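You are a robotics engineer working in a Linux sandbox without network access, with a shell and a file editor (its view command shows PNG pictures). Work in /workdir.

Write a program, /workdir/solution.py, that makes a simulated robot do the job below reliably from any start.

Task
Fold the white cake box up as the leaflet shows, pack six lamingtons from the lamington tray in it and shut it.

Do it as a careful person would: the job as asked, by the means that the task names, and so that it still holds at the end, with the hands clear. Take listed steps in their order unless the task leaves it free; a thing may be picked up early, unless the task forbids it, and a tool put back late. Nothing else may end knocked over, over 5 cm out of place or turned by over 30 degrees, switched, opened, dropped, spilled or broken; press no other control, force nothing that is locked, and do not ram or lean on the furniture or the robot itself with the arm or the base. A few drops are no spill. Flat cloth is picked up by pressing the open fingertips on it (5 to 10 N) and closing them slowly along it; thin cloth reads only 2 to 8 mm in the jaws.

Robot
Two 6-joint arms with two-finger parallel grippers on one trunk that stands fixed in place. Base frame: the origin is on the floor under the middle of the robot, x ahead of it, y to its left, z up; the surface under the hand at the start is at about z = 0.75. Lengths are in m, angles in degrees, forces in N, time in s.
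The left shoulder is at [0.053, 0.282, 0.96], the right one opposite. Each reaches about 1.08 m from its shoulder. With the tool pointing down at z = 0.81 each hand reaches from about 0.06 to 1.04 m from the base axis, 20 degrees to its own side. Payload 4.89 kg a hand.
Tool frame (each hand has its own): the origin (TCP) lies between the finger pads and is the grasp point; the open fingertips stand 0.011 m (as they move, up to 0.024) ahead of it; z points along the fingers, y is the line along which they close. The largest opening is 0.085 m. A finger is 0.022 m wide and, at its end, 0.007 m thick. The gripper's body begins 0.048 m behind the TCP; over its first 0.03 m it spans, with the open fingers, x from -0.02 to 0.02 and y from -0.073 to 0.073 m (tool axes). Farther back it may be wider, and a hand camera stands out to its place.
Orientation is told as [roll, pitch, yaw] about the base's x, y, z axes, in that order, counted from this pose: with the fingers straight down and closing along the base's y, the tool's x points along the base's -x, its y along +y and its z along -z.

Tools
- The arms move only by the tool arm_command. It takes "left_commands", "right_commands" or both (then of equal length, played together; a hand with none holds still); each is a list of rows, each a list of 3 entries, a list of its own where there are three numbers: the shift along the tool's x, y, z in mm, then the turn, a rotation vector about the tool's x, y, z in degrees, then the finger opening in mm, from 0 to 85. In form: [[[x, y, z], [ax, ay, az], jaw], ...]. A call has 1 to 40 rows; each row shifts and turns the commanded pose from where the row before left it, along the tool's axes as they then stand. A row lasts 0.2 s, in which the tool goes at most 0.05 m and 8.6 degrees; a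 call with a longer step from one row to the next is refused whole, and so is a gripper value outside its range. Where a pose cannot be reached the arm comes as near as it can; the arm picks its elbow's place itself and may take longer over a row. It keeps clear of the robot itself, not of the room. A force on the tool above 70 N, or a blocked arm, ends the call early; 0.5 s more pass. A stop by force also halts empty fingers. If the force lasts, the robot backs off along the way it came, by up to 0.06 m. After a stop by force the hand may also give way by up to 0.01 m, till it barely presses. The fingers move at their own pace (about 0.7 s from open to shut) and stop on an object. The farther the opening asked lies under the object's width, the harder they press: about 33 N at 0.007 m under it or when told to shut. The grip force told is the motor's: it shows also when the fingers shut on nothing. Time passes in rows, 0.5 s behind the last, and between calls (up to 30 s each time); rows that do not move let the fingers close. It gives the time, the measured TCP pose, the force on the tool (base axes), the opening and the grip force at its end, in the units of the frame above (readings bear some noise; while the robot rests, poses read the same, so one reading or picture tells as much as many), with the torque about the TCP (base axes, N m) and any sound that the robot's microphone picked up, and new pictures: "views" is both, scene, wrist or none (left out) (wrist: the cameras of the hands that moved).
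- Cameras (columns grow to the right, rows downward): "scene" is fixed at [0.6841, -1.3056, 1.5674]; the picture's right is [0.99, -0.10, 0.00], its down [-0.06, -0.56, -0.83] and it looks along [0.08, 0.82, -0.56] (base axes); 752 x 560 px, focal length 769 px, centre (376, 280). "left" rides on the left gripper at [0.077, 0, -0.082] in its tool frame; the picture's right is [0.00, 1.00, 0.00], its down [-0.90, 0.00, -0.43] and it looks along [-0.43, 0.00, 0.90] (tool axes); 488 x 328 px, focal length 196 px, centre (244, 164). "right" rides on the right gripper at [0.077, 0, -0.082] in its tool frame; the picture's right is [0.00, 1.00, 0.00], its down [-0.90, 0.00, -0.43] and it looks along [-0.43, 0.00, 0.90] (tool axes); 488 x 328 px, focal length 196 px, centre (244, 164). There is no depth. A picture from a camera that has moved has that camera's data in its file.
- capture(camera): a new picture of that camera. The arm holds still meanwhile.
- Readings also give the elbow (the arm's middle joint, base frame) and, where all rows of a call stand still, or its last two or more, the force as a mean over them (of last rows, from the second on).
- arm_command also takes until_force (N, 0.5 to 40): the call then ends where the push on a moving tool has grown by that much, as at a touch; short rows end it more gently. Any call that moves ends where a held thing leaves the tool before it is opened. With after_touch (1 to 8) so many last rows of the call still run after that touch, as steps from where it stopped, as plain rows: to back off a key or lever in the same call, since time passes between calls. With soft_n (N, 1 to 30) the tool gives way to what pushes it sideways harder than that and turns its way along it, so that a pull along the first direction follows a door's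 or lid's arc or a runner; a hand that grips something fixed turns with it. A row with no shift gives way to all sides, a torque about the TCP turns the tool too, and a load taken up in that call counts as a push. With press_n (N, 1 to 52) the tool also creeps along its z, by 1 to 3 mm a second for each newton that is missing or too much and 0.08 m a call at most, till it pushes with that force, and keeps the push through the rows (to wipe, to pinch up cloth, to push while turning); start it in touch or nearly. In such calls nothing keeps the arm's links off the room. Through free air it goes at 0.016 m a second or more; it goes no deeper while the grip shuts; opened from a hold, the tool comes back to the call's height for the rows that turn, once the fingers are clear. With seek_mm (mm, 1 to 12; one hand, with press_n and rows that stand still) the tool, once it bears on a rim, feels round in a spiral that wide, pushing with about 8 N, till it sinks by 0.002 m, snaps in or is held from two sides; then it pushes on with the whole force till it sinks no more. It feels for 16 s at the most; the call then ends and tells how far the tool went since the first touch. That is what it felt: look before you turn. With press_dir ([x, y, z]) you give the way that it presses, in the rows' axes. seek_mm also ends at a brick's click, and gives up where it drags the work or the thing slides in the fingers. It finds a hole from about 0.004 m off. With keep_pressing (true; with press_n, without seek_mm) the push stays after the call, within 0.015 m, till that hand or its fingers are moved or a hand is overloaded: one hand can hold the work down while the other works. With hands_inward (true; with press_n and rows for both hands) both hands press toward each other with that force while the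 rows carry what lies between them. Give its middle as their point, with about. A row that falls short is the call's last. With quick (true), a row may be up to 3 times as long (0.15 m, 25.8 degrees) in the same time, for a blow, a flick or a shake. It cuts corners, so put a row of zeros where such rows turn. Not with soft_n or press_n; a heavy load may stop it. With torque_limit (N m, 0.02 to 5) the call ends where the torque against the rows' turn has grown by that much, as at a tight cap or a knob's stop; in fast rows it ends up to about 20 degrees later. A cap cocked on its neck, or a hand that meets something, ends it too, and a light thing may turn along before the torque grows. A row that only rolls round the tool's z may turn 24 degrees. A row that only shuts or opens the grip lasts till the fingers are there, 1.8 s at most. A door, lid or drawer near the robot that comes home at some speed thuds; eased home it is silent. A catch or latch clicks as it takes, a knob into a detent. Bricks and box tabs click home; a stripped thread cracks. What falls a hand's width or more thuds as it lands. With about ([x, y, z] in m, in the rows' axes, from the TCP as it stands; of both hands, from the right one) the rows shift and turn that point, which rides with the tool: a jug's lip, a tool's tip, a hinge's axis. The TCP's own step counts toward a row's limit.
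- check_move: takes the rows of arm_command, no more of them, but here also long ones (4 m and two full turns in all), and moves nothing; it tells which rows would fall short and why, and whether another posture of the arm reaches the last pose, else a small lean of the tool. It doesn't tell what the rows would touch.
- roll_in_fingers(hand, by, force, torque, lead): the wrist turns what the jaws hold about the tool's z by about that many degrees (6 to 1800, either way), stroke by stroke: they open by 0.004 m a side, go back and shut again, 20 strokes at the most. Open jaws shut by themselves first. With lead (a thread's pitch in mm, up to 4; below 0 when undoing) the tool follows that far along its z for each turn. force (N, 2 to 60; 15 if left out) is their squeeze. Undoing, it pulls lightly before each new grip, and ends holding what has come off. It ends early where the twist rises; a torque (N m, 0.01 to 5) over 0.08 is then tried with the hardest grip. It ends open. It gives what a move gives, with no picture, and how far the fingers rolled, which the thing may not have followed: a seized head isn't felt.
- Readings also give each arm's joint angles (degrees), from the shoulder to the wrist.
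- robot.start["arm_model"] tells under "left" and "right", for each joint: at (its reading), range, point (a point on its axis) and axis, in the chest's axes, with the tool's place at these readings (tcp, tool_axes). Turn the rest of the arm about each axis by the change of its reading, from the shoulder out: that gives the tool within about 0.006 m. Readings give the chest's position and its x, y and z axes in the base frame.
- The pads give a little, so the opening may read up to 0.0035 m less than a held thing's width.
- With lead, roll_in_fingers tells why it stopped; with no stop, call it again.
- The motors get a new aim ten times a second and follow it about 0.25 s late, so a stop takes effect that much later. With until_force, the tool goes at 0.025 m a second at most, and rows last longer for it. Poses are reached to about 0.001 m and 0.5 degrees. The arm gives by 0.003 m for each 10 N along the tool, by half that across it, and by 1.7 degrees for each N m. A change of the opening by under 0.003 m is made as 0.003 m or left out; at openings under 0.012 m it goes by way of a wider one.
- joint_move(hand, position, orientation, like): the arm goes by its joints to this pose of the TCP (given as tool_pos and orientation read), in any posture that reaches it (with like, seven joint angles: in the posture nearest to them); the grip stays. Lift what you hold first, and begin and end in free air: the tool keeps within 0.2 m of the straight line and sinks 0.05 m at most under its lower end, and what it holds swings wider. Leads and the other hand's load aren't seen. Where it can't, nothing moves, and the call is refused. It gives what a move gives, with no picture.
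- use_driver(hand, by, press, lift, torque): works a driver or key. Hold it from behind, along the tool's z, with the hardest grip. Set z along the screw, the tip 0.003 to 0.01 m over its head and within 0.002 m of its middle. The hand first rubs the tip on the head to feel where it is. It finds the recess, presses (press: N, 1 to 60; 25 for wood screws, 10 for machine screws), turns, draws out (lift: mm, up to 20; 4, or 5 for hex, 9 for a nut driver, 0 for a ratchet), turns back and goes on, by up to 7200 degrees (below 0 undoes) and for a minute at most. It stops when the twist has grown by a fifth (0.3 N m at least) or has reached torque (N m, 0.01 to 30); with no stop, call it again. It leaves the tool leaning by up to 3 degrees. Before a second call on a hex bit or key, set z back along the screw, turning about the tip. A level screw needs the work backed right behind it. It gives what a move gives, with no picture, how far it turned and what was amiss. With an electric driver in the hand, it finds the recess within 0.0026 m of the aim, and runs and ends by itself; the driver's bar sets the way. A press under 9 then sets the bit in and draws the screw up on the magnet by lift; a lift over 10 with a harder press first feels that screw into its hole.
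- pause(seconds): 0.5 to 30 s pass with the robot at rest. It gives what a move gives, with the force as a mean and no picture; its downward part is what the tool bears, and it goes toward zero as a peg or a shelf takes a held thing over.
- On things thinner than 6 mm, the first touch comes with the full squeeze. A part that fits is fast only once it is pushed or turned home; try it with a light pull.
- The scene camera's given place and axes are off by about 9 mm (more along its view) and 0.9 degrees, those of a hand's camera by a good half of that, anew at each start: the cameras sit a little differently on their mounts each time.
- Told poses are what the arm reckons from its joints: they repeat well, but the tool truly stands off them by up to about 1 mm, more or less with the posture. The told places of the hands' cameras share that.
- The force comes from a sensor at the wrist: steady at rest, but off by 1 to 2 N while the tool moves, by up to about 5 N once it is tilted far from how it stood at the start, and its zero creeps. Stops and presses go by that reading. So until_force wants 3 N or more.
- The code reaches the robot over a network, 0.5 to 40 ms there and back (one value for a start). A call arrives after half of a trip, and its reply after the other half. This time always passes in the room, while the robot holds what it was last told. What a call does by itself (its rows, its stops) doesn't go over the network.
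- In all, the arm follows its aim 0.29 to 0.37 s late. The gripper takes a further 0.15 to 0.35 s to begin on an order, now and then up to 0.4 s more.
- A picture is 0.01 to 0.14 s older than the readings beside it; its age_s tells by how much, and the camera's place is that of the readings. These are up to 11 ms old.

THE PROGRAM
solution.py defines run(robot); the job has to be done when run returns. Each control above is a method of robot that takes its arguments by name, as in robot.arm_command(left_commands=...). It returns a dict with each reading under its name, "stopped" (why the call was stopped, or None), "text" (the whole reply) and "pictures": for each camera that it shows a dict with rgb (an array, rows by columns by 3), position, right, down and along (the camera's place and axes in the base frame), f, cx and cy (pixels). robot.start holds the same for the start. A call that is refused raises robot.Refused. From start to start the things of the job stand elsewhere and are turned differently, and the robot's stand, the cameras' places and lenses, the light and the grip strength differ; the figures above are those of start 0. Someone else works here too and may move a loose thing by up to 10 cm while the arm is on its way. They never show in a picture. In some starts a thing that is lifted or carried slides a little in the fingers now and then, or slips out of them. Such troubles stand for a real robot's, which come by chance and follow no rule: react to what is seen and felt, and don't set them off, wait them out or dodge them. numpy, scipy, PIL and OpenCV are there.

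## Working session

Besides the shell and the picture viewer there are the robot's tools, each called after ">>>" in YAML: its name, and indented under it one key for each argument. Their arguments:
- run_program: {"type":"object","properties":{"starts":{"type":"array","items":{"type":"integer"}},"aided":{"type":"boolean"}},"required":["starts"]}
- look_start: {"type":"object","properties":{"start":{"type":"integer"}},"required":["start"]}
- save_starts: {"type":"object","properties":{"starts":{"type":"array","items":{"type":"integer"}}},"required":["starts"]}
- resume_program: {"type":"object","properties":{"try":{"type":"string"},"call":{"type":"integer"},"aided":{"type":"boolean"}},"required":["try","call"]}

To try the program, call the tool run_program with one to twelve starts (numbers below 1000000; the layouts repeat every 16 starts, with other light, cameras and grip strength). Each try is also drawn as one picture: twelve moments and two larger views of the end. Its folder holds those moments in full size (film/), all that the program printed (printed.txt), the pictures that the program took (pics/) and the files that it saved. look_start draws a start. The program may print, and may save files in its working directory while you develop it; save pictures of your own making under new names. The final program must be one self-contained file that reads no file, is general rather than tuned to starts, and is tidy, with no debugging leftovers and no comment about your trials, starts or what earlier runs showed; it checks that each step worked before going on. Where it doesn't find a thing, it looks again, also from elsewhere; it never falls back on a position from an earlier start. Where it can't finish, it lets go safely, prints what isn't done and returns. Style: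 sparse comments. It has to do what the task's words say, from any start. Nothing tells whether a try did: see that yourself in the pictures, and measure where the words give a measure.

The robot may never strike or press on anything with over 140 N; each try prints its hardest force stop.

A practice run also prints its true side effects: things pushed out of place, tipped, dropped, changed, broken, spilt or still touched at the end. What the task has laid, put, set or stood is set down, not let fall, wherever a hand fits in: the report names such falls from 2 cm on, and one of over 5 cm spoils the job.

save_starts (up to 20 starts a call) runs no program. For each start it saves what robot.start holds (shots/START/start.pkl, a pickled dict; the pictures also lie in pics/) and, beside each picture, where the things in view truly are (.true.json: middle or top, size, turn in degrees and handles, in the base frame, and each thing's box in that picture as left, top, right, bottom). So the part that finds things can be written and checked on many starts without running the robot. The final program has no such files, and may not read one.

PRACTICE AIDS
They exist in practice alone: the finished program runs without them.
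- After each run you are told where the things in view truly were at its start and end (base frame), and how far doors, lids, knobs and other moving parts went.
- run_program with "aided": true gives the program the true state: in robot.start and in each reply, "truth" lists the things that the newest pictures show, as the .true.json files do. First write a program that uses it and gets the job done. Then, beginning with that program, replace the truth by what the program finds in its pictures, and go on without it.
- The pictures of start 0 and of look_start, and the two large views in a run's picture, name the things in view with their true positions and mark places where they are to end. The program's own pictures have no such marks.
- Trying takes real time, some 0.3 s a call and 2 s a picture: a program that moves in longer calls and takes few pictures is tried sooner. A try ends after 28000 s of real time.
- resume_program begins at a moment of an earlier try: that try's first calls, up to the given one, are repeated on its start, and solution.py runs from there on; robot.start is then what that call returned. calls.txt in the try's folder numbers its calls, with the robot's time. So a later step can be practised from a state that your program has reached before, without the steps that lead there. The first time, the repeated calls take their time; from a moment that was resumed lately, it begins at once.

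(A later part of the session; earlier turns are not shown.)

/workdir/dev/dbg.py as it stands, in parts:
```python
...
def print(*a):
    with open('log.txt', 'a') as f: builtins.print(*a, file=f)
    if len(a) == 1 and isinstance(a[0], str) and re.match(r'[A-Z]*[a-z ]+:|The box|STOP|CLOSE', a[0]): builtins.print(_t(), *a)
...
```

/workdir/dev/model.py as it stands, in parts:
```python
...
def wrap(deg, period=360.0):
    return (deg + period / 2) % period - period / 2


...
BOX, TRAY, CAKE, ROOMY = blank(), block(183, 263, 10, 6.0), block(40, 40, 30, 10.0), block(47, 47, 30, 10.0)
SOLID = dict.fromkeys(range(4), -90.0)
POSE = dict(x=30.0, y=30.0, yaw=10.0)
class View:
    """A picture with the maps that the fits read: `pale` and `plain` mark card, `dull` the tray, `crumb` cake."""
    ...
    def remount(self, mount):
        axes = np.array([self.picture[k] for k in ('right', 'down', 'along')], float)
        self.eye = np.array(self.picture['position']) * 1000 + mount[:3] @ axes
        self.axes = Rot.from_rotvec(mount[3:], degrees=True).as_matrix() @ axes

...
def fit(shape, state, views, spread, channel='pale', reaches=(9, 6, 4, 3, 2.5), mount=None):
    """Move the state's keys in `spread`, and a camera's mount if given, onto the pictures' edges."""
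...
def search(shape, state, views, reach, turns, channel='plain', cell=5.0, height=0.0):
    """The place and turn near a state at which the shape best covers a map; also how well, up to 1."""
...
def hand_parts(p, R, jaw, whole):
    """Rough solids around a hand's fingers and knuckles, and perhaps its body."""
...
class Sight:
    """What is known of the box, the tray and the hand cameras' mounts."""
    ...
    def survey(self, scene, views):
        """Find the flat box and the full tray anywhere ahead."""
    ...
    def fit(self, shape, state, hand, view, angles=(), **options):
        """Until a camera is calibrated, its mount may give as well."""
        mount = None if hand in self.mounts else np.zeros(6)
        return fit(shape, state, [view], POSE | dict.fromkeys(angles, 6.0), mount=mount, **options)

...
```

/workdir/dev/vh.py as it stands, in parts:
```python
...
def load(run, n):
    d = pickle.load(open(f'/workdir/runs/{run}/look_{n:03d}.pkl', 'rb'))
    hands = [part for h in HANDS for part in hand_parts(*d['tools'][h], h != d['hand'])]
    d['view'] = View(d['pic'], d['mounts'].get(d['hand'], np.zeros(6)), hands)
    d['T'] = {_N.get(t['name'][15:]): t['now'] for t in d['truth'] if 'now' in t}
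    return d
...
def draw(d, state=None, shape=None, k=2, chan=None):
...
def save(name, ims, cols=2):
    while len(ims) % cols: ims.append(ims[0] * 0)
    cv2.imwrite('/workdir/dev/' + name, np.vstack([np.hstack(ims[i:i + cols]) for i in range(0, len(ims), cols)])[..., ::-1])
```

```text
truly, at the start (base frame, m): white cake box middle [0.807, -0.034, 0.751], turned -152.0 degrees; lamington middle [0.839, 0.321, 0.769], turned 0.0 degrees; white cake box inside top [0.808, -0.036, 0.753], turned -152.0 degrees; lamington middle [0.758, 0.251, 0.769], turned -1.0 degrees; lamington middle [0.768, 0.402, 0.769], turned 2.0 degrees; lamington middle [0.834, 0.246, 0.769], turned -9.0 degrees; lamington middle [0.844, 0.397, 0.769], turned -7.0 degrees; lamington middle [0.763, 0.327, 0.769], turned -6.0 degrees; white cake box right front ear middle [0.651, -0.004, 0.751], turned to -0.0 degrees (shut 90.0, open 0.0); white cake box right side middle [0.698, -0.092, 0.751], turned to -0.0 degrees (shut 90.0, open 0.0); white cake box right back ear middle [0.745, -0.181, 0.751], turned to 0.0 degrees (shut 90.0, open 0.0); white cake box front wall middle [0.76, 0.056, 0.751], turned to -0.0 degrees (shut 90.0, open 0.0); white cake box wall top middle [0.745, 0.083, 0.751], turned to -0.0 degrees (shut 90.0, open 0.0); white cake box inner wall middle [0.731, 0.11, 0.751], turned to -0.0 degrees (shut 90.0, open 0.0); white cake box back wall middle [0.855, -0.124, 0.751], turned to -0.0 degrees (shut 90.0, open 0.0); white cake box right lid wing middle [0.802, -0.265, 0.751], turned to 0.0 degrees (shut 90.0, open 0.0)
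truly, at the end (base frame, m): white cake box middle [0.709, -0.081, 0.751], turned -180.0 degrees; lamington middle [0.767, -0.116, 0.768], turned 0.0 degrees; white cake box inside top [0.709, -0.083, 0.753], turned -180.0 degrees; lamington middle [0.71, -0.115, 0.768], turned 0.0 degrees; lamington middle [0.651, -0.116, 0.768], turned 0.0 degrees; lamington middle [0.768, -0.068, 0.768], turned -1.0 degrees; lamington middle [0.711, -0.066, 0.768], turned -1.0 degrees; lamington middle [0.653, -0.061, 0.768], turned 0.0 degrees; lamington tray middle [0.801, 0.324, 0.756], turned -4.0 degrees; white cake box wall top middle [0.709, -0.01, 0.807], turned to 85.4 degrees (shut 90.0, open 0.0); white cake box front wall middle [0.709, -0.007, 0.779], turned to 89.5 degrees (shut 90.0, open 0.0); white cake box inner wall middle [0.709, -0.014, 0.78], turned to 93.8 degrees (shut 90.0, open 0.0); white cake box lid flap middle [0.709, -0.018, 0.783], turned to 89.7 degrees (shut 90.0, open 0.0); white cake box right lid wing middle [0.62, -0.083, 0.786], turned to 96.7 degrees (shut 90.0, open 0.0); white cake box right side middle [0.613, -0.081, 0.779], turned to 89.7 degrees (shut 90.0, open 0.0); white cake box lid middle [0.709, -0.087, 0.806], turned to 90.4 degrees (shut 90.0, open 0.0)
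truly, parts that move: white cake box right front ear turns from 90 (shut) to 0 (open) degrees: -0 at the start, -2.3 to 151.6 on the way, 89.6 at the end; white cake box right side turns from 90 (shut) to 0 (open) degrees: -0 at the start, -3.2 to 135.6 on the way, 89.7 at the end; white cake box right back ear turns from 90 (shut) to 0 (open) degrees: 0 at the start, -2.3 to 155.3 on the way, 89.6 at the end; white cake box front wall turns from 90 (shut) to 0 (open) degrees: -0 at the start, -0.8 to 90.5 on the way, 89.5 at the end; white cake box wall top turns from 90 (shut) to 0 (open) degrees: -0 at the start, -0 to 97 on the way, 85.4 at the end; white cake box inner wall turns from 90 (shut) to 0 (open) degrees: -0 at the start, -0 to 108.9 on the way, 93.8 at the end; white cake box back wall turns from 90 (shut) to 0 (open) degrees: -0 at the start, -0.3 to 90.4 on the way, 89.8 at the end; white cake box right lid wing turns from 90 (shut) to 0 (open) degrees: 0 at the start, -2.4 to 165.2 on the way, 96.7 at the end
The box is folded, packed and shut.

start 185609: the program ran to its end; ended at 834 s after 404 calls; force stops 0; side effects: none; picture: runs/071_start185609/film.png
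truly, at the start (base frame, m): white cake box middle [0.819, -0.327, 0.751], turned 164.0 degrees; lamington middle [0.818, 0.094, 0.769], turned -101.0 degrees; white cake box inside top [0.818, -0.329, 0.753], turned 164.0 degrees; lamington middle [0.881, 0.007, 0.769], turned -102.0 degrees; lamington middle [0.731, 0.03, 0.769], turned -104.0 degrees; lamington middle [0.743, 0.105, 0.769], turned -96.0 degrees; lamington middle [0.806, 0.019, 0.769], turned -95.0 degrees; lamington middle [0.893, 0.082, 0.769], turned -93.0 degrees; white cake box right side middle [0.7, -0.292, 0.751], turned to 0.0 degrees (shut 90.0, open 0.0); white cake box right back ear middle [0.672, -0.388, 0.751], turned to 0.0 degrees (shut 90.0, open 0.0); white cake box right front ear middle [0.728, -0.196, 0.751], turned to -0.0 degrees (shut 90.0, open 0.0); white cake box right lid wing middle [0.654, -0.488, 0.751], turned to 0.0 degrees (shut 90.0, open 0.0); white cake box back wall middle [0.79, -0.425, 0.751], turned to -0.0 degrees (shut 90.0, open 0.0); lamington tray middle [0.812, 0.056, 0.756], turned -99.0 degrees; white cake box front wall middle [0.848, -0.229, 0.751], turned to -0.0 degrees (shut 90.0, open 0.0); white cake box wall top middle [0.856, -0.2, 0.751], turned to -0.0 degrees (shut 90.0, open 0.0)
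truly, at the end (base frame, m): white cake box back wall middle [0.708, -0.229, 0.779], turned to 89.0 degrees (shut 90.0, open 0.0); lamington tray middle [0.821, 0.058, 0.756], turned -99.0 degrees; white cake box lid middle [0.708, -0.16, 0.806], turned to 91.5 degrees (shut 90.0, open 0.0); white cake box right lid wing middle [0.619, -0.158, 0.785], turned to 97.1 degrees (shut 90.0, open 0.0); white cake box wall top middle [0.708, -0.084, 0.807], turned to 87.1 degrees (shut 90.0, open 0.0); white cake box right side middle [0.612, -0.155, 0.779], turned to 89.7 degrees (shut 90.0, open 0.0); white cake box front wall middle [0.708, -0.08, 0.779], turned to 89.5 degrees (shut 90.0, open 0.0); white cake box inner wall middle [0.708, -0.087, 0.78], turned to 92.2 degrees (shut 90.0, open 0.0); white cake box lid flap middle [0.708, -0.091, 0.782], turned to 88.6 degrees (shut 90.0, open 0.0); white cake box left side middle [0.805, -0.154, 0.779], turned to 89.3 degrees (shut 90.0, open 0.0)
truly, parts that move: white cake box right side turns from 90 (shut) to 0 (open) degrees: 0 at the start, -0.2 to 135.5 on the way, 89.7 at the end; white cake box right back ear turns from 90 (shut) to 0 (open) degrees: 0 at the start, -2.2 to 153.9 on the way, 89.6 at the end; white cake box right front ear turns from 90 (shut) to 0 (open) degrees: -0 at the start, -2.2 to 150.6 on the way, 89.6 at the end; white cake box right lid wing turns from 90 (shut) to 0 (open) degrees: 0 at the start, 0 to 165.9 on the way, 97.1 at the end; white cake box back wall turns from 90 (shut) to 0 (open) degrees: -0 at the start, -0.2 to 90.4 on the way, 89 at the end; white cake box front wall turns from 90 (shut) to 0 (open) degrees: -0 at the start, -0.8 to 90.5 on the way, 89.5 at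 the end; white cake box wall top turns from 90 (shut) to 0 (open) degrees: -0 at the start, -0 to 97.3 on the way, 87.1 at the end; white cake box lid turns from 90 (shut) to 0 (open) degrees: 0 at the start, -1.1 to 91.5 on the way, 91.5 at the end
The box is folded, packed and shut.

start 296810: the program ran to its end; ended at 795 s after 399 calls; force stops 0; side effects: none; picture: runs/071_start296810/film.png
truly, at the start (base frame, m): white cake box middle [0.73, -0.254, 0.751], turned 175.0 degrees; lamington middle [0.864, 0.128, 0.769], turned 32.0 degrees; white cake box inside top [0.73, -0.256, 0.753], turned 175.0 degrees; lamington middle [0.818, 0.189, 0.769], turned 41.0 degrees; lamington middle [0.757, 0.143, 0.769], turned 35.0 degrees; lamington middle [0.803, 0.082, 0.769], turned 40.0 degrees; lamington middle [0.712, 0.204, 0.769], turned 43.0 degrees; lamington middle [0.773, 0.25, 0.769], turned 34.0 degrees; white cake box right side middle [0.606, -0.242, 0.751], turned to -0.0 degrees (shut 90.0, open 0.0); white cake box right front ear middle [0.616, -0.143, 0.751], turned to -0.0 degrees (shut 90.0, open 0.0); white cake box right back ear middle [0.597, -0.342, 0.751], turned to 0.0 degrees (shut 90.0, open 0.0); lamington tray middle [0.788, 0.166, 0.756], turned 37.0 degrees; white cake box front wall middle [0.739, -0.153, 0.751], turned to -0.0 degrees (shut 90.0, open 0.0); white cake box wall top middle [0.742, -0.122, 0.751], turned to -0.0 degrees (shut 90.0, open 0.0); white cake box inner wall middle [0.745, -0.092, 0.751], turned to -0.0 degrees (shut 90.0, open 0.0); white cake box back wall middle [0.72, -0.355, 0.751], turned to -0.0 degrees (shut 90.0, open 0.0)
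truly, at the end (base frame, m): lamington tray middle [0.786, 0.167, 0.756], turned 37.0 degrees; white cake box wall top middle [0.707, -0.023, 0.807], turned to 87.2 degrees (shut 90.0, open 0.0); white cake box front wall middle [0.707, -0.019, 0.779], turned to 89.5 degrees (shut 90.0, open 0.0); white cake box lid flap middle [0.707, -0.03, 0.783], turned to 90.0 degrees (shut 90.0, open 0.0); white cake box back wall middle [0.708, -0.168, 0.779], turned to 90.0 degrees (shut 90.0, open 0.0); white cake box right lid wing middle [0.618, -0.096, 0.786], turned to 96.9 degrees (shut 90.0, open 0.0); white cake box lid middle [0.708, -0.099, 0.806], turned to 90.1 degrees (shut 90.0, open 0.0); white cake box right side middle [0.611, -0.094, 0.779], turned to 89.6 degrees (shut 90.0, open 0.0); white cake box left side middle [0.805, -0.093, 0.779], turned to 89.2 degrees (shut 90.0, open 0.0)
truly, parts that move: white cake box right side turns from 90 (shut) to 0 (open) degrees: -0 at the start, -0 to 135.4 on the way, 89.6 at the end; white cake box right front ear turns from 90 (shut) to 0 (open) degrees: -0 at the start, -2 to 151.4 on the way, 89.6 at the end; white cake box right back ear turns from 90 (shut) to 0 (open) degrees: 0 at the start, -2 to 153.1 on the way, 89.6 at the end; white cake box front wall turns from 90 (shut) to 0 (open) degrees: -0 at the start, -0.9 to 90.5 on the way, 89.5 at the end; white cake box wall top turns from 90 (shut) to 0 (open) degrees: -0 at the start, -0 to 97.3 on the way, 87.2 at the end; white cake box inner wall turns from 90 (shut) to 0 (open) degrees: -0 at the start, -0 to 101 on the way, 92 at the end; white cake box back wall turns from 90 (shut) to 0 (open) degrees: -0 at the start, -0.1 to 90.4 on the way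, 90 at the end; white cake box right lid wing turns from 90 (shut) to 0 (open) degrees: 0 at the start, 0 to 165.5 on the way, 96.9 at the end
The box is folded, packed and shut.

start 408011: the program ran to its end; ended at 729 s after 359 calls; force stops 0; side effects: none; picture: runs/071_start408011/film.png
truly, at the start (base frame, m): white cake box middle [0.712, -0.152, 0.751], turned -173.0 degrees; lamington middle [0.648, 0.213, 0.769], turned -121.0 degrees; white cake box inside top [0.712, -0.154, 0.753], turned -173.0 degrees; lamington middle [0.681, 0.282, 0.769], turned -113.0 degrees; lamington middle [0.818, 0.215, 0.769], turned -110.0 degrees; lamington middle [0.749, 0.249, 0.769], turned -118.0 degrees; lamington middle [0.784, 0.147, 0.769], turned -119.0 degrees; lamington middle [0.716, 0.18, 0.769], turned -112.0 degrees; white cake box front wall middle [0.7, -0.051, 0.751], turned to -0.0 degrees (shut 90.0, open 0.0); white cake box right side middle [0.589, -0.166, 0.751], turned to 0.0 degrees (shut 90.0, open 0.0); white cake box back wall middle [0.724, -0.253, 0.751], turned to -0.0 degrees (shut 90.0, open 0.0); white cake box wall top middle [0.697, -0.02, 0.751], turned to -0.0 degrees (shut 90.0, open 0.0); white cake box right front ear middle [0.577, -0.067, 0.751], turned to -0.0 degrees (shut 90.0, open 0.0); white cake box right back ear middle [0.6, -0.266, 0.751], turned to 0.0 degrees (shut 90.0, open 0.0); white cake box left side middle [0.835, -0.138, 0.751], turned to 0.0 degrees (shut 90.0, open 0.0); white cake box inner wall middle [0.693, 0.01, 0.751], turned to -0.0 degrees (shut 90.0, open 0.0)
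truly, at the end (base frame, m): white cake box middle [0.708, -0.084, 0.751], turned -179.0 degrees; lamington middle [0.765, -0.115, 0.768], turned -179.0 degrees; white cake box inside top [0.708, -0.085, 0.753], turned -179.0 degrees; lamington middle [0.709, -0.115, 0.768], turned -179.0 degrees; lamington middle [0.651, -0.115, 0.768], turned -179.0 degrees; lamington middle [0.764, -0.066, 0.768], turned -179.0 degrees; lamington middle [0.707, -0.064, 0.768], turned -179.0 degrees; lamington middle [0.649, -0.064, 0.768], turned -179.0 degrees; lamington tray middle [0.733, 0.214, 0.756], turned -116.0 degrees; white cake box wall top middle [0.707, -0.013, 0.807], turned to 86.3 degrees (shut 90.0, open 0.0); white cake box front wall middle [0.707, -0.009, 0.779], turned to 89.5 degrees (shut 90.0, open 0.0); white cake box inner wall middle [0.707, -0.016, 0.78], turned to 93.0 degrees (shut 90.0, open 0.0); white cake box lid flap middle [0.707, -0.02, 0.783], turned to 89.9 degrees (shut 90.0, open 0.0); white cake box right lid wing middle [0.617, -0.086, 0.785], turned to 94.2 degrees (shut 90.0, open 0.0); white cake box lid middle [0.708, -0.089, 0.806], turned to 90.3 degrees (shut 90.0, open 0.0); white cake box right side middle [0.611, -0.084, 0.779], turned to 89.6 degrees (shut 90.0, open 0.0)
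truly, parts that move: white cake box front wall turns from 90 (shut) to 0 (open) degrees: -0 at the start, -0.9 to 90.5 on the way, 89.5 at the end; white cake box right side turns from 90 (shut) to 0 (open) degrees: 0 at the start, 0 to 134.2 on the way, 89.6 at the end; white cake box back wall turns from 90 (shut) to 0 (open) degrees: -0 at the start, -0.2 to 90.4 on the way, 90.3 at the end; white cake box wall top turns from 90 (shut) to 0 (open) degrees: -0 at the start, -0 to 97.2 on the way, 86.3 at the end; white cake box right front ear turns from 90 (shut) to 0 (open) degrees: -0 at the start, -0.1 to 150.2 on the way, 89.6 at the end; white cake box right back ear turns from 90 (shut) to 0 (open) degrees: 0 at the start, -0.1 to 153.9 on the way, 87.4 at the end; white cake box left side turns from 90 (shut) to 0 (open) degrees: 0 at the start, 0 to 134.9 on the way, 89 at the end; white cake box inner wall turns from 90 (shut) to 0 (open) degrees: -0 at the start, -0 to 109.5 on the way, 93 at the end
The box is folded, packed and shut.

start 519212: the program ran to its end; ended at 779 s after 386 calls; force stops 0; side effects: none; picture: runs/071_start519212/film.png
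truly, at the start (base frame, m): white cake box middle [0.832, -0.184, 0.751], turned -167.0 degrees; lamington middle [0.851, 0.137, 0.769], turned 103.0 degrees; white cake box inside top [0.832, -0.186, 0.753], turned -167.0 degrees; lamington middle [0.776, 0.124, 0.769], turned 98.0 degrees; lamington middle [0.688, 0.187, 0.769], turned 97.0 degrees; lamington middle [0.763, 0.199, 0.769], turned 104.0 degrees; lamington middle [0.838, 0.212, 0.769], turned 95.0 degrees; lamington middle [0.701, 0.112, 0.769], turned 106.0 degrees; white cake box right side middle [0.711, -0.213, 0.751], turned to 0.0 degrees (shut 90.0, open 0.0); white cake box right back ear middle [0.734, -0.31, 0.751], turned to 0.0 degrees (shut 90.0, open 0.0); white cake box right front ear middle [0.688, -0.116, 0.751], turned to -0.0 degrees (shut 90.0, open 0.0); white cake box back wall middle [0.855, -0.283, 0.751], turned to -0.0 degrees (shut 90.0, open 0.0); white cake box right lid wing middle [0.768, -0.407, 0.751], turned to 0.0 degrees (shut 90.0, open 0.0); white cake box front wall middle [0.808, -0.085, 0.751], turned to -0.0 degrees (shut 90.0, open 0.0); white cake box lid middle [0.877, -0.377, 0.751], turned to 0.0 degrees (shut 90.0, open 0.0); white cake box wall top middle [0.801, -0.055, 0.751], turned to -0.0 degrees (shut 90.0, open 0.0)
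truly, at the end (base frame, m): white cake box middle [0.707, -0.083, 0.751], turned -180.0 degrees; lamington middle [0.766, -0.114, 0.768], turned 90.0 degrees; white cake box inside top [0.707, -0.085, 0.753], turned -180.0 degrees; lamington middle [0.708, -0.115, 0.768], turned 91.0 degrees; lamington middle [0.65, -0.118, 0.768], turned 91.0 degrees; lamington middle [0.765, -0.065, 0.768], turned 91.0 degrees; lamington middle [0.707, -0.063, 0.768], turned 90.0 degrees; lamington middle [0.649, -0.066, 0.768], turned 91.0 degrees; lamington tray middle [0.77, 0.162, 0.756], turned 100.0 degrees; white cake box wall top middle [0.707, -0.012, 0.807], turned to 85.9 degrees (shut 90.0, open 0.0); white cake box front wall middle [0.706, -0.008, 0.779], turned to 89.5 degrees (shut 90.0, open 0.0); white cake box inner wall middle [0.707, -0.016, 0.78], turned to 93.3 degrees (shut 90.0, open 0.0); white cake box lid flap middle [0.707, -0.019, 0.784], turned to 90.3 degrees (shut 90.0, open 0.0); white cake box right lid wing middle [0.617, -0.085, 0.786], turned to 96.3 degrees (shut 90.0, open 0.0); white cake box lid middle [0.707, -0.088, 0.807], turned to 89.9 degrees (shut 90.0, open 0.0); white cake box right side middle [0.611, -0.084, 0.779], turned to 89.8 degrees (shut 90.0, open 0.0)
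truly, parts that move: white cake box right side turns from 90 (shut) to 0 (open) degrees: 0 at the start, -0.1 to 135.7 on the way, 89.8 at the end; white cake box right back ear turns from 90 (shut) to 0 (open) degrees: 0 at the start, -2.6 to 152.8 on the way, 89.7 at the end; white cake box right front ear turns from 90 (shut) to 0 (open) degrees: -0 at the start, -2.6 to 150.9 on the way, 89.6 at the end; white cake box back wall turns from 90 (shut) to 0 (open) degrees: -0 at the start, -0 to 90.4 on the way, 90.2 at the end; white cake box right lid wing turns from 90 (shut) to 0 (open) degrees: 0 at the start, 0 to 164.5 on the way, 96.3 at the end; white cake box front wall turns from 90 (shut) to 0 (open) degrees: -0 at the start, -1 to 90.5 on the way, 89.5 at the end; white cake box lid turns from 90 (shut) to 0 (open) degrees: 0 at the start, -1 to 89.9 on the way, 89.9 at the end; white cake box wall top turns from 90 (shut) to 0 (open) degrees: -0 at the start, -0 to 97.4 on the way, 85.9 at the end
The box is folded, packed and shut.

start 730413: the program ran to its end; ended at 741 s after 360 calls; force stops 0; side effects: none; picture: runs/071_start730413/film.png
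truly, at the start (base frame, m): white cake box middle [0.707, -0.164, 0.751], turned -173.0 degrees; lamington middle [0.832, 0.226, 0.769], turned 67.0 degrees; white cake box inside top [0.708, -0.165, 0.753], turned -173.0 degrees; lamington middle [0.687, 0.274, 0.769], turned 69.0 degrees; lamington middle [0.76, 0.25, 0.769], turned 76.0 degrees; lamington middle [0.663, 0.202, 0.769], turned 78.0 degrees; lamington middle [0.808, 0.154, 0.769], turned 75.0 degrees; lamington middle [0.735, 0.178, 0.769], turned 70.0 degrees; white cake box right side middle [0.584, -0.178, 0.751], turned to 0.0 degrees (shut 90.0, open 0.0); white cake box right front ear middle [0.573, -0.079, 0.751], turned to -0.0 degrees (shut 90.0, open 0.0); white cake box right back ear middle [0.596, -0.277, 0.751], turned to 0.0 degrees (shut 90.0, open 0.0); white cake box front wall middle [0.696, -0.063, 0.751], turned to -0.0 degrees (shut 90.0, open 0.0); white cake box wall top middle [0.692, -0.032, 0.751], turned to -0.0 degrees (shut 90.0, open 0.0); white cake box inner wall middle [0.689, -0.002, 0.751], turned to -0.0 degrees (shut 90.0, open 0.0); white cake box back wall middle [0.719, -0.265, 0.751], turned to -0.0 degrees (shut 90.0, open 0.0); white cake box right lid wing middle [0.619, -0.377, 0.751], turned to 0.0 degrees (shut 90.0, open 0.0)
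truly, at the end (base frame, m): white cake box middle [0.708, -0.083, 0.751], turned -180.0 degrees; lamington middle [0.765, -0.116, 0.768], turned 91.0 degrees; white cake box inside top [0.708, -0.085, 0.753], turned -180.0 degrees; lamington middle [0.709, -0.115, 0.768], turned 1.0 degrees; lamington middle [0.652, -0.118, 0.768], turned 89.0 degrees; lamington middle [0.765, -0.063, 0.768], turned 0.0 degrees; lamington middle [0.708, -0.066, 0.768], turned 92.0 degrees; lamington middle [0.651, -0.065, 0.768], turned 1.0 degrees; lamington tray middle [0.748, 0.214, 0.756], turned 72.0 degrees; white cake box wall top middle [0.707, -0.012, 0.807], turned to 86.2 degrees (shut 90.0, open 0.0); white cake box front wall middle [0.707, -0.009, 0.779], turned to 89.5 degrees (shut 90.0, open 0.0); white cake box lid flap middle [0.707, -0.019, 0.784], turned to 90.2 degrees (shut 90.0, open 0.0); white cake box right lid wing middle [0.617, -0.085, 0.786], turned to 94.5 degrees (shut 90.0, open 0.0); white cake box lid middle [0.708, -0.088, 0.807], turned to 90.0 degrees (shut 90.0, open 0.0); white cake box right side middle [0.611, -0.084, 0.779], turned to 89.5 degrees (shut 90.0, open 0.0); white cake box right back ear middle [0.641, -0.154, 0.779], turned to 89.6 degrees (shut 90.0, open 0.0)
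truly, parts that move: white cake box right side turns from 90 (shut) to 0 (open) degrees: 0 at the start, 0 to 134.6 on the way, 89.5 at the end; white cake box right front ear turns from 90 (shut) to 0 (open) degrees: -0 at the start, -0.7 to 149.5 on the way, 89.6 at the end; white cake box right back ear turns from 90 (shut) to 0 (open) degrees: 0 at the start, -0.7 to 152.6 on the way, 89.6 at the end; white cake box front wall turns from 90 (shut) to 0 (open) degrees: -0 at the start, -1 to 90.5 on the way, 89.5 at the end; white cake box wall top turns from 90 (shut) to 0 (open) degrees: -0 at the start, -0 to 97 on the way, 86.2 at the end; white cake box inner wall turns from 90 (shut) to 0 (open) degrees: -0 at the start, -0 to 109.2 on the way, 93 at the end; white cake box back wall turns from 90 (shut) to 0 (open) degrees: -0 at the start, -0.1 to 90.4 on the way, 90 at the end; white cake box right lid wing turns from 90 (shut) to 0 (open) degrees: 0 at the start, 0 to 161.5 on the way, 94.5 at the end
The box is folded, packed and shut.
```

```bash
cd /workdir; ls runs/071_start30612/pics | grep png | tr '\n' ' '; python3 - <<'E'
import glob, os
from PIL import Image, ImageDraw
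d='runs/071_start30612/pics'
P=sorted(glob.glob(d+'/*.png'),key=lambda p:int(os.path.basename(p).split('_')[0]))[:9]
W=Image.new('RGB',(488*3,328*3),'white')
for i,p in enumerate(P):
    im=Image.open(p).convert('RGB').resize((488,328)); ImageDraw.Draw(im).text((5,5),os.path.basename(p),fill='red')
    W.paste(im,(488*(i%3),328*(i//3)))
W.save('/tmp/t30612.png')
E
cat dev/vh.py; cat runs/071_start30612/pics/$(ls runs/071_start30612/pics | grep json | tail -1)
```

```text
000_left.png 000_right.png 000_scene.png 001_left.png 002_right.png 003_scene.png 006_left.png 009_left.png 011_left.png 015_left.png 017_left.png 020_left.png 023_left.png 026_left.png 028_left.png 032_left.png 034_left.png 037_left.png """offline harness for look pkls of run 043 on"""
import pickle, sys, numpy as np, cv2
src = open('/workdir/dev/core.py').read() + open('/workdir/dev/model.py').read() + open('/workdir/dev/job.py').read()
exec(src)
np.set_printoptions(suppress=True, precision=1, linewidth=200)
_N = {'front wall': 'front', 'wall top': 'ridge', 'inner wall': 'inner', 'back wall': 'back', 'lid': 'lid', 'lid flap': 'flap'}
for _n, _s in (('left', -1), ('right', 1)):
    _N[_n + ' side'] = ('side', _s); _N[_n + ' lid wing'] = ('wing', _s); _N[_n + ' front ear'] = ('ear', _s, 1); _N[_n + ' back ear'] = ('ear', _s, -1)
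def load(run, n):
    d = pickle.load(open(f'/workdir/runs/{run}/look_{n:03d}.pkl', 'rb'))
    hands = [part for h in HANDS for part in hand_parts(*d['tools'][h], h != d['hand'])]
    d['view'] = View(d['pic'], d['mounts'].get(d['hand'], np.zeros(6)), hands)
    d['T'] = {_N.get(t['name'][15:]): t['now'] for t in d['truth'] if 'now' in t}
    return d
def sight(d):
    s = Sight(None); s.box, s.tray, s.mounts, s.springy = d['box'], d['tray'], d['mounts'], d['springy']; return s
def draw(d, state=None, shape=None, k=2, chan=None):
    v = d['view']; im = d['pic']['rgb'].copy()
    if chan: im = cv2.cvtColor(np.uint8(np.clip(getattr(v, chan) * (60 if chan == 'pale' else 127) + 128, 0, 255)), cv2.COLOR_GRAY2RGB)
    im = cv2.resize(im, None, fx=k, fy=k, interpolation=cv2.INTER_CUBIC)
    if state:
        found, keep, lift, target, normal, _ = match(shape or BOX, state, v, 'pale', 2.5)
        _, _, pixel, _ = (shape or BOX).edges(state, v)
        for p, f in zip(pixel[keep], found[keep]): cv2.circle(im, tuple(np.int32((p + .5) * k)), 2, (0, 200, 0) if f else (255, 0, 0), -1)
    return im
def save(name, ims, cols=2):
    while len(ims) % cols: ims.append(ims[0] * 0)
    cv2.imwrite('/workdir/dev/' + name, np.vstack([np.hstack(ims[i:i + cols]) for i in range(0, len(ims), cols)])[..., ::-1])
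{"position": [0.6666, 0.0311, 1.1368], "right": [-0.6383, 0.7698, 0.0022], "down": [0.6941, 0.5743, 0.4339], "along": [0.3328, 0.2786, -0.901], "f": 195.6, "cx": 244.0, "cy": 164.0, "age_s": 0.017}
```

View /tmp/t30612.png

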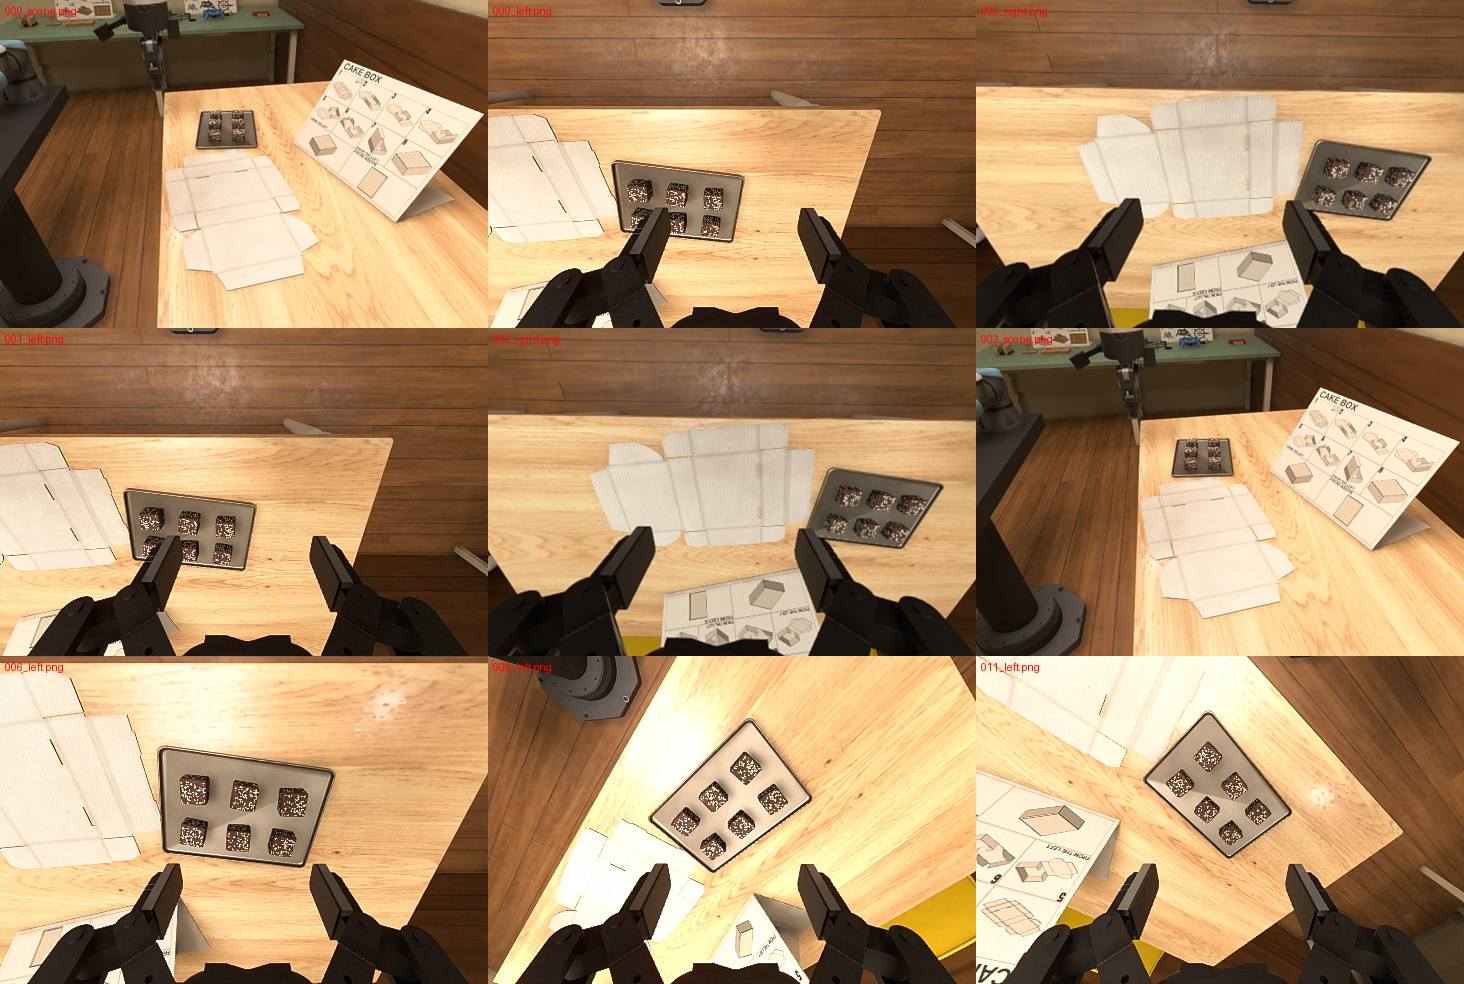

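```bash
cd /workdir; cat > dev/ph.py <<'E'
"""offline harness for plain pics/ folders"""
import json, glob, os
exec(open('/workdir/dev/vh.py').read())
from PIL import Image
CAM = np.array([[0, 1, 0], [-0.9, 0, -0.43], [-0.43, 0, 0.9]]); CAM = CAM / np.linalg.norm(CAM, axis=1)[:, None]
def pic(path):
    p = json.load(open(path[:-4] + '.json')); p['rgb'] = np.array(Image.open(path).convert('RGB')); return p
def pview(path, jaw=85):
    p = pic(path); hands = []
    if 'scene' not in path:
        A = np.array([p[k] for k in ('right', 'down', 'along')]); R = A.T @ CAM
        hands = hand_parts(np.array(p['position']) * 1000 - R @ [77, 0, -82], R, jaw, False)
    return View(p, np.zeros(6), hands)
def stats(p):
    red, green, blue = cv2.split(cv2.GaussianBlur(p['rgb'].astype(np.float32), (0, 0), 0.8))
    ratio = cv2.blur(blue, (3, 3)) / (cv2.blur(red, (3, 3)) + 1)
    wood = (red > np.percentile(red, 55)) & (ratio < 0.7)
    return np.median(red[wood]), np.median(ratio[wood]), wood.mean()
E
cat > /tmp/a.py <<'E'
exec(open('/workdir/dev/ph.py').read())
d='/workdir/runs/071_start30612/pics/'
S=Sight(None)
print(S.survey(pview(d+'003_scene.png'),[pview(d+'001_left.png'),pview(d+'002_right.png')]), S.tray)
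ims=[]
for n in (6,9,11):
    v=pview(d+f'{n:03d}_left.png')
    guess, score = search(TRAY, S.tray, [v], 130, np.arange(-90, 90, 3.0), 'dull')
    best = S.fit(TRAY, guess, 'left', v, channel='dull')
    print(n, stats(v.picture), score, best.share, [round(guess[k]) for k in ('x','y','yaw')], [round(best.state[k]) for k in ('x','y','yaw')])
    ims += [draw(dict(view=v,pic=v.picture),k=1,chan='dull'), draw(dict(view=v,pic=v.picture),k=1,chan='plain')]
save('o.png',ims[::2]+ims[1::2],3)
v=pview(d+'006_left.png'); rgb=v.picture['rgb']
for name,(x,y) in dict(tray=(220,110),tray2=(300,190),wood=(250,50),wood2=(420,150),card=(60,120)).items(): print(name, rgb[y-3:y+3,x-3:x+3].reshape(-1,3).mean(0))
E
python3 /tmp/a.py
```

```text
True {'x': np.float64(765.9000000000001), 'y': np.float64(116.80000000000001), 'z': np.float64(750.0), 'yaw': np.float64(172.0), 0: -90.0, 1: -90.0, 2: -90.0, 3: -90.0}
6 (np.float32(252.76242), np.float32(0.59720767), np.float64(0.21974960015993603)) 0.24221616983413696 0.6130434782608696 [771, 152, 172] [771, 140, 173]
9 (np.float32(253.92726), np.float32(0.5846992), np.float64(0.2703481107556977)) 0.3119294047355652 0.45 [721, 112, 82] [720, 108, 82]
11 (np.float32(252.78473), np.float32(0.5856371), np.float64(0.21616353458616552)) 0.31827816367149353 0.9336283185840708 [766, 112, 172] [764, 117, 172]
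tray [178.5 153.8 125.8]
tray2 [150.4 128.4 102.5]
wood [254.7 238.8 194. ]
wood2 [231.  177.8 118.4]
card [251.4 236.3 214.4]
```

View /workdir/dev/o.png

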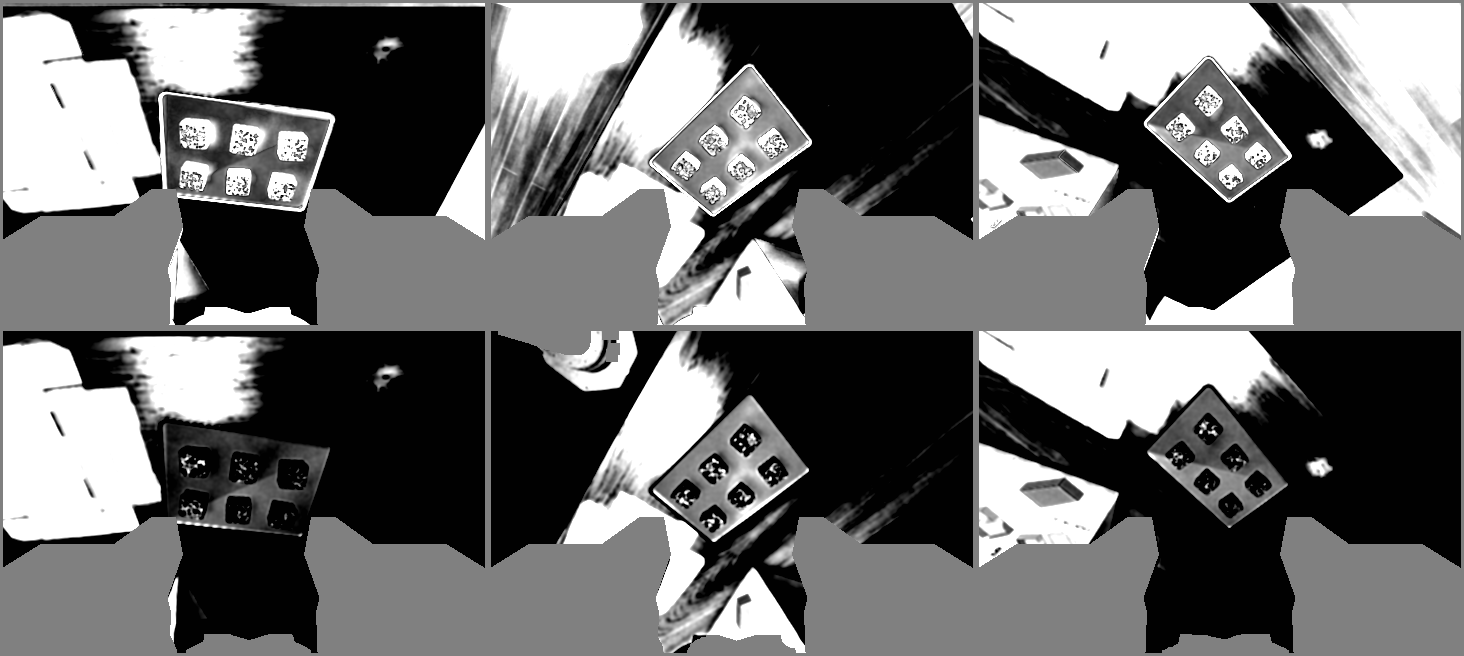

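```bash
cd /workdir; ls shots | tr '\n' ' '; ls runs | wc -l; nproc; cat > dev/traybench.py <<'E'
exec(open('/workdir/dev/ph.py').read())
def truth(s):
    for p in glob.glob(f'/workdir/shots/{s % 16}/pics/*.true.json') + glob.glob(f'/workdir/shots/{s % 16}/*.true.json'):
        j = json.load(open(p)); j = j if isinstance(j, list) else j.get('things', j)
        for t in j:
            if t['name'] == 'lamington tray': return t
def cases():
    seen, out = set(), []
    for d in sorted(glob.glob('/workdir/runs/0[4-9]*_start*'))[::-1]:
        s = int(d.split('start')[1])
        L = sorted(glob.glob(d + '/pics/*_left.png'), key=lambda p: int(os.path.basename(p).split('_')[0]))
        if s in seen or len(L) < 10 or not os.path.exists(d + '/pics/003_scene.png'): continue
        seen.add(s)
        looks = []
        for p in L:
            j = json.load(open(p[:-4] + '.json'))
            if abs(j['position'][2] - 1.0535) < 0.004 and j['along'][0] > 0.4 and j['position'][1] > -0.02: looks.append(p)
        out.append((s, d, looks))
    return out
if __name__ == '__main__':
    print(truth(4))
    C = cases(); print(len(C), [(s, len(l)) for s, d, l in C])
E
python3 dev/traybench.py
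```

```text
0 1 10 11 12 13 14 15 2 3 4 5 6 7 8 9 123
2
None
54 [(74408, 7), (730413, 7), (63207, 8), (52054, 10), (519212, 7), (41813, 10), (408011, 7), (30612, 0), (296810, 10), (20403, 7), (185609, 10), (1010, 7), (49, 7), (48, 10), (47, 7), (46, 7), (45, 7), (44, 8), (43, 7), (42, 10), (41, 10), (40, 7), (39, 7), (38, 10), (37, 10), (36, 10), (35, 7), (34, 0), (33, 7), (32, 10), (30, 8), (15, 7), (14, 7), (13, 7), (31, 7), (29, 7), (28, 7), (25, 10), (21, 10), (18, 7), (17, 8), (8, 8), (6, 10), (3, 7), (11, 7), (10, 10), (0, 10), (9, 10), (12, 13), (1, 7), (7, 7), (4, 10), (2, 7), (5, 12)]
```

```bash
cd /workdir; find shots/4 -type f | head; f=$(find shots/4 -name '*scene*.true.json' | head -1); python3 -c "
import json,sys
j=json.load(open('$f')); print(type(j), list(j)[:5] if isinstance(j,dict) else ''); 
L=j if isinstance(j,list) else [v for v in j.values() if isinstance(v,list)][0]
print([t for t in L if 'tray' in str(t.get('name'))], [t['name'] for t in L])"; cat runs/071_start30612/pics/006_left.json; ls runs/069_start34/pics | grep left.png | head -5; cat runs/069_start34/pics/00[6-7]_left.json
```

```text
shots/4/start.pkl
shots/4/pics/000_scene.png
shots/4/pics/000_left.json
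shots/4/pics/000_left.png
shots/4/pics/000_scene.json
shots/4/pics/000_scene.true.json
shots/4/pics/000_right.true.json
shots/4/pics/000_right.png
shots/4/pics/000_left.true.json
shots/4/pics/000_right.json
<class 'dict'> ['time_s', 'things']
[] ['white cake box', 'lamington', 'white cake box inside', 'lamington', 'lamington', 'lamington', 'lamington', 'lamington', 'white cake box back wall', 'white cake box right back ear', 'white cake box right side', 'white cake box lid', 'white cake box right lid wing', 'white cake box left back ear', 'white cake box front wall', 'white cake box right front ear']
{"position": [0.6369, 0.115, 1.0474], "right": [0.0003, 1.0, 0.0], "down": [0.9017, -0.0002, 0.4324], "along": [0.4324, -0.0001, -0.9017], "f": 195.6, "cx": 244.0, "cy": 164.0, "age_s": 0.029}000_left.png
001_left.png
006_left.png
055_left.png
057_left.png
{"position": [0.6396, 0.2294, 1.0449], "right": [0.0005, 1.0, 0.0005], "down": [0.9032, -0.0007, 0.4292], "along": [0.4292, 0.0003, -0.9032], "f": 195.6, "cx": 244.0, "cy": 164.0, "age_s": 0.031}
```

```bash
cd /workdir; cat > dev/traybench.py <<'E'
exec(open('/workdir/dev/ph.py').read())
def truth(s):
    P = {}
    for p in glob.glob(f'/workdir/shots/{s % 16}/pics/*.true.json'):
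        for t in json.load(open(p))['things']:
            if t['name'] == 'lamington': P[tuple(t['middle'][:2])] = 1
    P = np.array(list(P)) * 1000; assert len(P) == 6
    c = P.mean(0); ax = np.linalg.svd(P - c)[2][1]
    return dict(x=c[0], y=c[1], z=750.0, yaw=np.degrees(np.arctan2(ax[1], ax[0]))) | SOLID
def cases():
    seen, out = set(), []
    for d in sorted(glob.glob('/workdir/runs/0[4-9]*_start*'))[::-1]:
        s = int(d.split('start')[1])
        L = sorted(glob.glob(d + '/pics/*_left.png'), key=lambda p: int(os.path.basename(p).split('_')[0]))
        if s in seen or len(L) < 10 or not os.path.exists(d + '/pics/003_scene.png'): continue
        seen.add(s)
        looks = []
        for p in L[2:]:
            j = json.load(open(p[:-4] + '.json'))
            if abs(j['position'][2] - 1.053) < 0.015 and j['along'][0] > 0.4 and j['position'][1] > -0.02 or s == 30612 and len(looks) < 3: looks.append(p)
        out.append((s, d, looks))
    return out
E
cat > /tmp/b.py <<'E'
exec(open('/workdir/dev/traybench.py').read())
import multiprocessing as mp
cv2.setNumThreads(1)
def variant(v, name):
    p = v.picture
    red, green, blue = cv2.split(cv2.GaussianBlur(p['rgb'].astype(np.float32), (0, 0), 0.8))
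    ratio = cv2.blur(blue, (3, 3)) / (cv2.blur(red, (3, 3)) + 1)
    wood = (red > np.percentile(red, 55)) & (ratio < 0.7)
    light, limit = np.median(red[wood]), np.median(ratio[wood]) + 0.14
    clear = v.clear
    if name == 'old': return v.dull0
    grey = np.minimum((ratio - limit) / 0.06, (248 - red) / 6)
    if name == 'clip': return np.float32(np.clip(np.maximum(grey, (0.6 - red / light) / 0.1), -1, 1) * clear)
    if name == 'd7': return np.float32(np.clip(np.maximum(grey, (0.7 - red / light) / 0.1), -1, 1) * clear)
    if name == 'd8': return np.float32(np.clip(np.maximum(grey, (0.8 - red / light) / 0.1), -1, 1) * clear)
    if name == 'sum': return np.float32(np.clip(np.minimum((ratio - limit + 0.03) / 0.06, 3) + np.clip((0.85 - red / light) / 0.1, -1.5, 6) - 3 * np.clip((red - 243) / 8, 0, 1), -1, 1) * clear)
    if name == 'lim':
        t = np.percentile(ratio[wood], 20) + 0.13
        return np.float32(np.clip(np.maximum(np.minimum((ratio - t) / 0.06, (248 - red) / 6), (0.7 - red / light) / 0.1), -1, 1) * clear)
NAMES = ['old', 'clip', 'd7', 'd8', 'sum', 'lim']
def one(c):
    s, d, looks = c; T = truth(s); out = []
    for p in (looks[:3] if s == 30612 else looks[:1]):
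        v = pview(p); v.dull0 = v.dull; v.clear = np.float32(v.dull != 0); row = []
        for name in NAMES:
            v.dull = variant(v, name); v.remount(np.zeros(6))
            guess, score = search(TRAY, T | dict(x=T['x'] + 12, y=T['y'] - 9, yaw=T['yaw'] + 1.5), [v], 130, np.arange(-90, 90, 3.0), 'dull')
            b = fit(TRAY, guess, [v], POSE, channel='dull', mount=np.zeros(6))
            row.append((score, b.share, np.hypot(b.state['x'] - T['x'], b.state['y'] - T['y']), abs(wrap(b.state['yaw'] - T['yaw'], 180))))
        out.append((s, row))
    return out
with mp.Pool(2) as pool: R = [r for o in pool.map(one, cases()) for r in o]
A = np.array([r for s, r in R]); ss = np.array([s for s, r in R])
for i, n in enumerate(NAMES):
    a = A[:, i]; print(n, 'score low', np.sort(a[:, 0])[:6].round(2).tolist(), 'med %.2f' % np.median(a[:, 0]), '| share low', np.sort(a[:, 1])[:4].round(2).tolist(), '| err top', np.sort(a[:, 2])[-4:].round(0).tolist(), 'med %.1f' % np.median(a[:, 2]), '| yaw', np.sort(a[:, 3])[-2:].round(1).tolist(), ss[np.argsort(a[:, 0])[:5]].tolist())
E
time python3 /tmp/b.py
```

```text
multiprocessing.pool.RemoteTraceback: 
"""
Traceback (most recent call last):
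  File "/tmp/b.py", line 22, in one
    s, d, looks = c; T = truth(s); out = []
                         ~~~~~^^^
  File "<string>", line 6, in truth
KeyError: 'middle'
"""

The above exception was the direct cause of the following exception:

Traceback (most recent call last):
  File "/tmp/b.py", line 32, in <module>
    with mp.Pool(2) as pool: R = [r for o in pool.map(one, cases()) for r in o]
                                             ~~~~~~~~^^^^^^^^^^^^^^
KeyError: 'middle'

real	0m0.330s
user	0m0.466s
sys	0m0.044s
```

```bash
cd /workdir; python3 -c "
import json
print(json.load(open('shots/4/pics/000_scene.true.json'))['things'][1])"; sed -i "s/P\[tuple(t\['middle'\]\[:2\])\] = 1/P[tuple(next(v for k, v in t.items() if isinstance(v, list) and len(v) == 3 and k != 'size')[:2])] = 1/" dev/traybench.py; time python3 /tmp/b.py 2>&1 | tail -12
```

```text
{'name': 'lamington', 'centre': [0.721, 0.114, 0.769], 'size': [0.04, 0.04, 0.03], 'yaw': -10.0, 'tilt': 0, 'foot_top_z': [0.754, 0.784], 'box': [152, 441, 198, 492]}
old score low [0.25, 0.3, 0.34, 0.45, 0.45, 0.45] med 0.65 | share low [0.45, 0.61, 0.74, 0.79] | err top [10.0, 11.0, 32.0, 39.0] med 5.6 | yaw [0.9, 89.9] [30612, 30612, 30612, 17, 4]
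clip score low [0.39, 0.45, 0.48, 0.48, 0.5, 0.51] med 0.68 | share low [0.79, 0.83, 0.85, 0.86] | err top [10.0, 10.0, 11.0, 13.0] med 5.6 | yaw [0.9, 0.9] [30612, 17, 34, 30612, 4]
d7 score low [0.51, 0.54, 0.54, 0.54, 0.57, 0.57] med 0.72 | share low [0.78, 0.79, 0.8, 0.8] | err top [10.0, 11.0, 11.0, 13.0] med 6.3 | yaw [0.9, 1.0] [34, 30612, 30612, 17, 730413]
d8 score low [0.51, 0.53, 0.53, 0.53, 0.55, 0.56] med 0.66 | share low [0.72, 0.74, 0.74, 0.75] | err top [10.0, 11.0, 12.0, 14.0] med 6.7 | yaw [1.0, 1.0] [730413, 37, 9, 63207, 34]
sum score low [0.54, 0.55, 0.58, 0.59, 0.62, 0.63] med 0.77 | share low [0.83, 0.84, 0.85, 0.88] | err top [12.0, 13.0, 14.0, 15.0] med 7.1 | yaw [0.9, 1.1] [34, 30612, 63207, 730413, 37]
lim score low [0.51, 0.53, 0.56, 0.56, 0.57, 0.59] med 0.70 | share low [0.75, 0.78, 0.78, 0.79] | err top [10.0, 11.0, 11.0, 14.0] med 5.7 | yaw [1.0, 1.2] [34, 730413, 63207, 37, 17]
real	0m13.652s
user	0m26.586s
sys	0m0.200s
```

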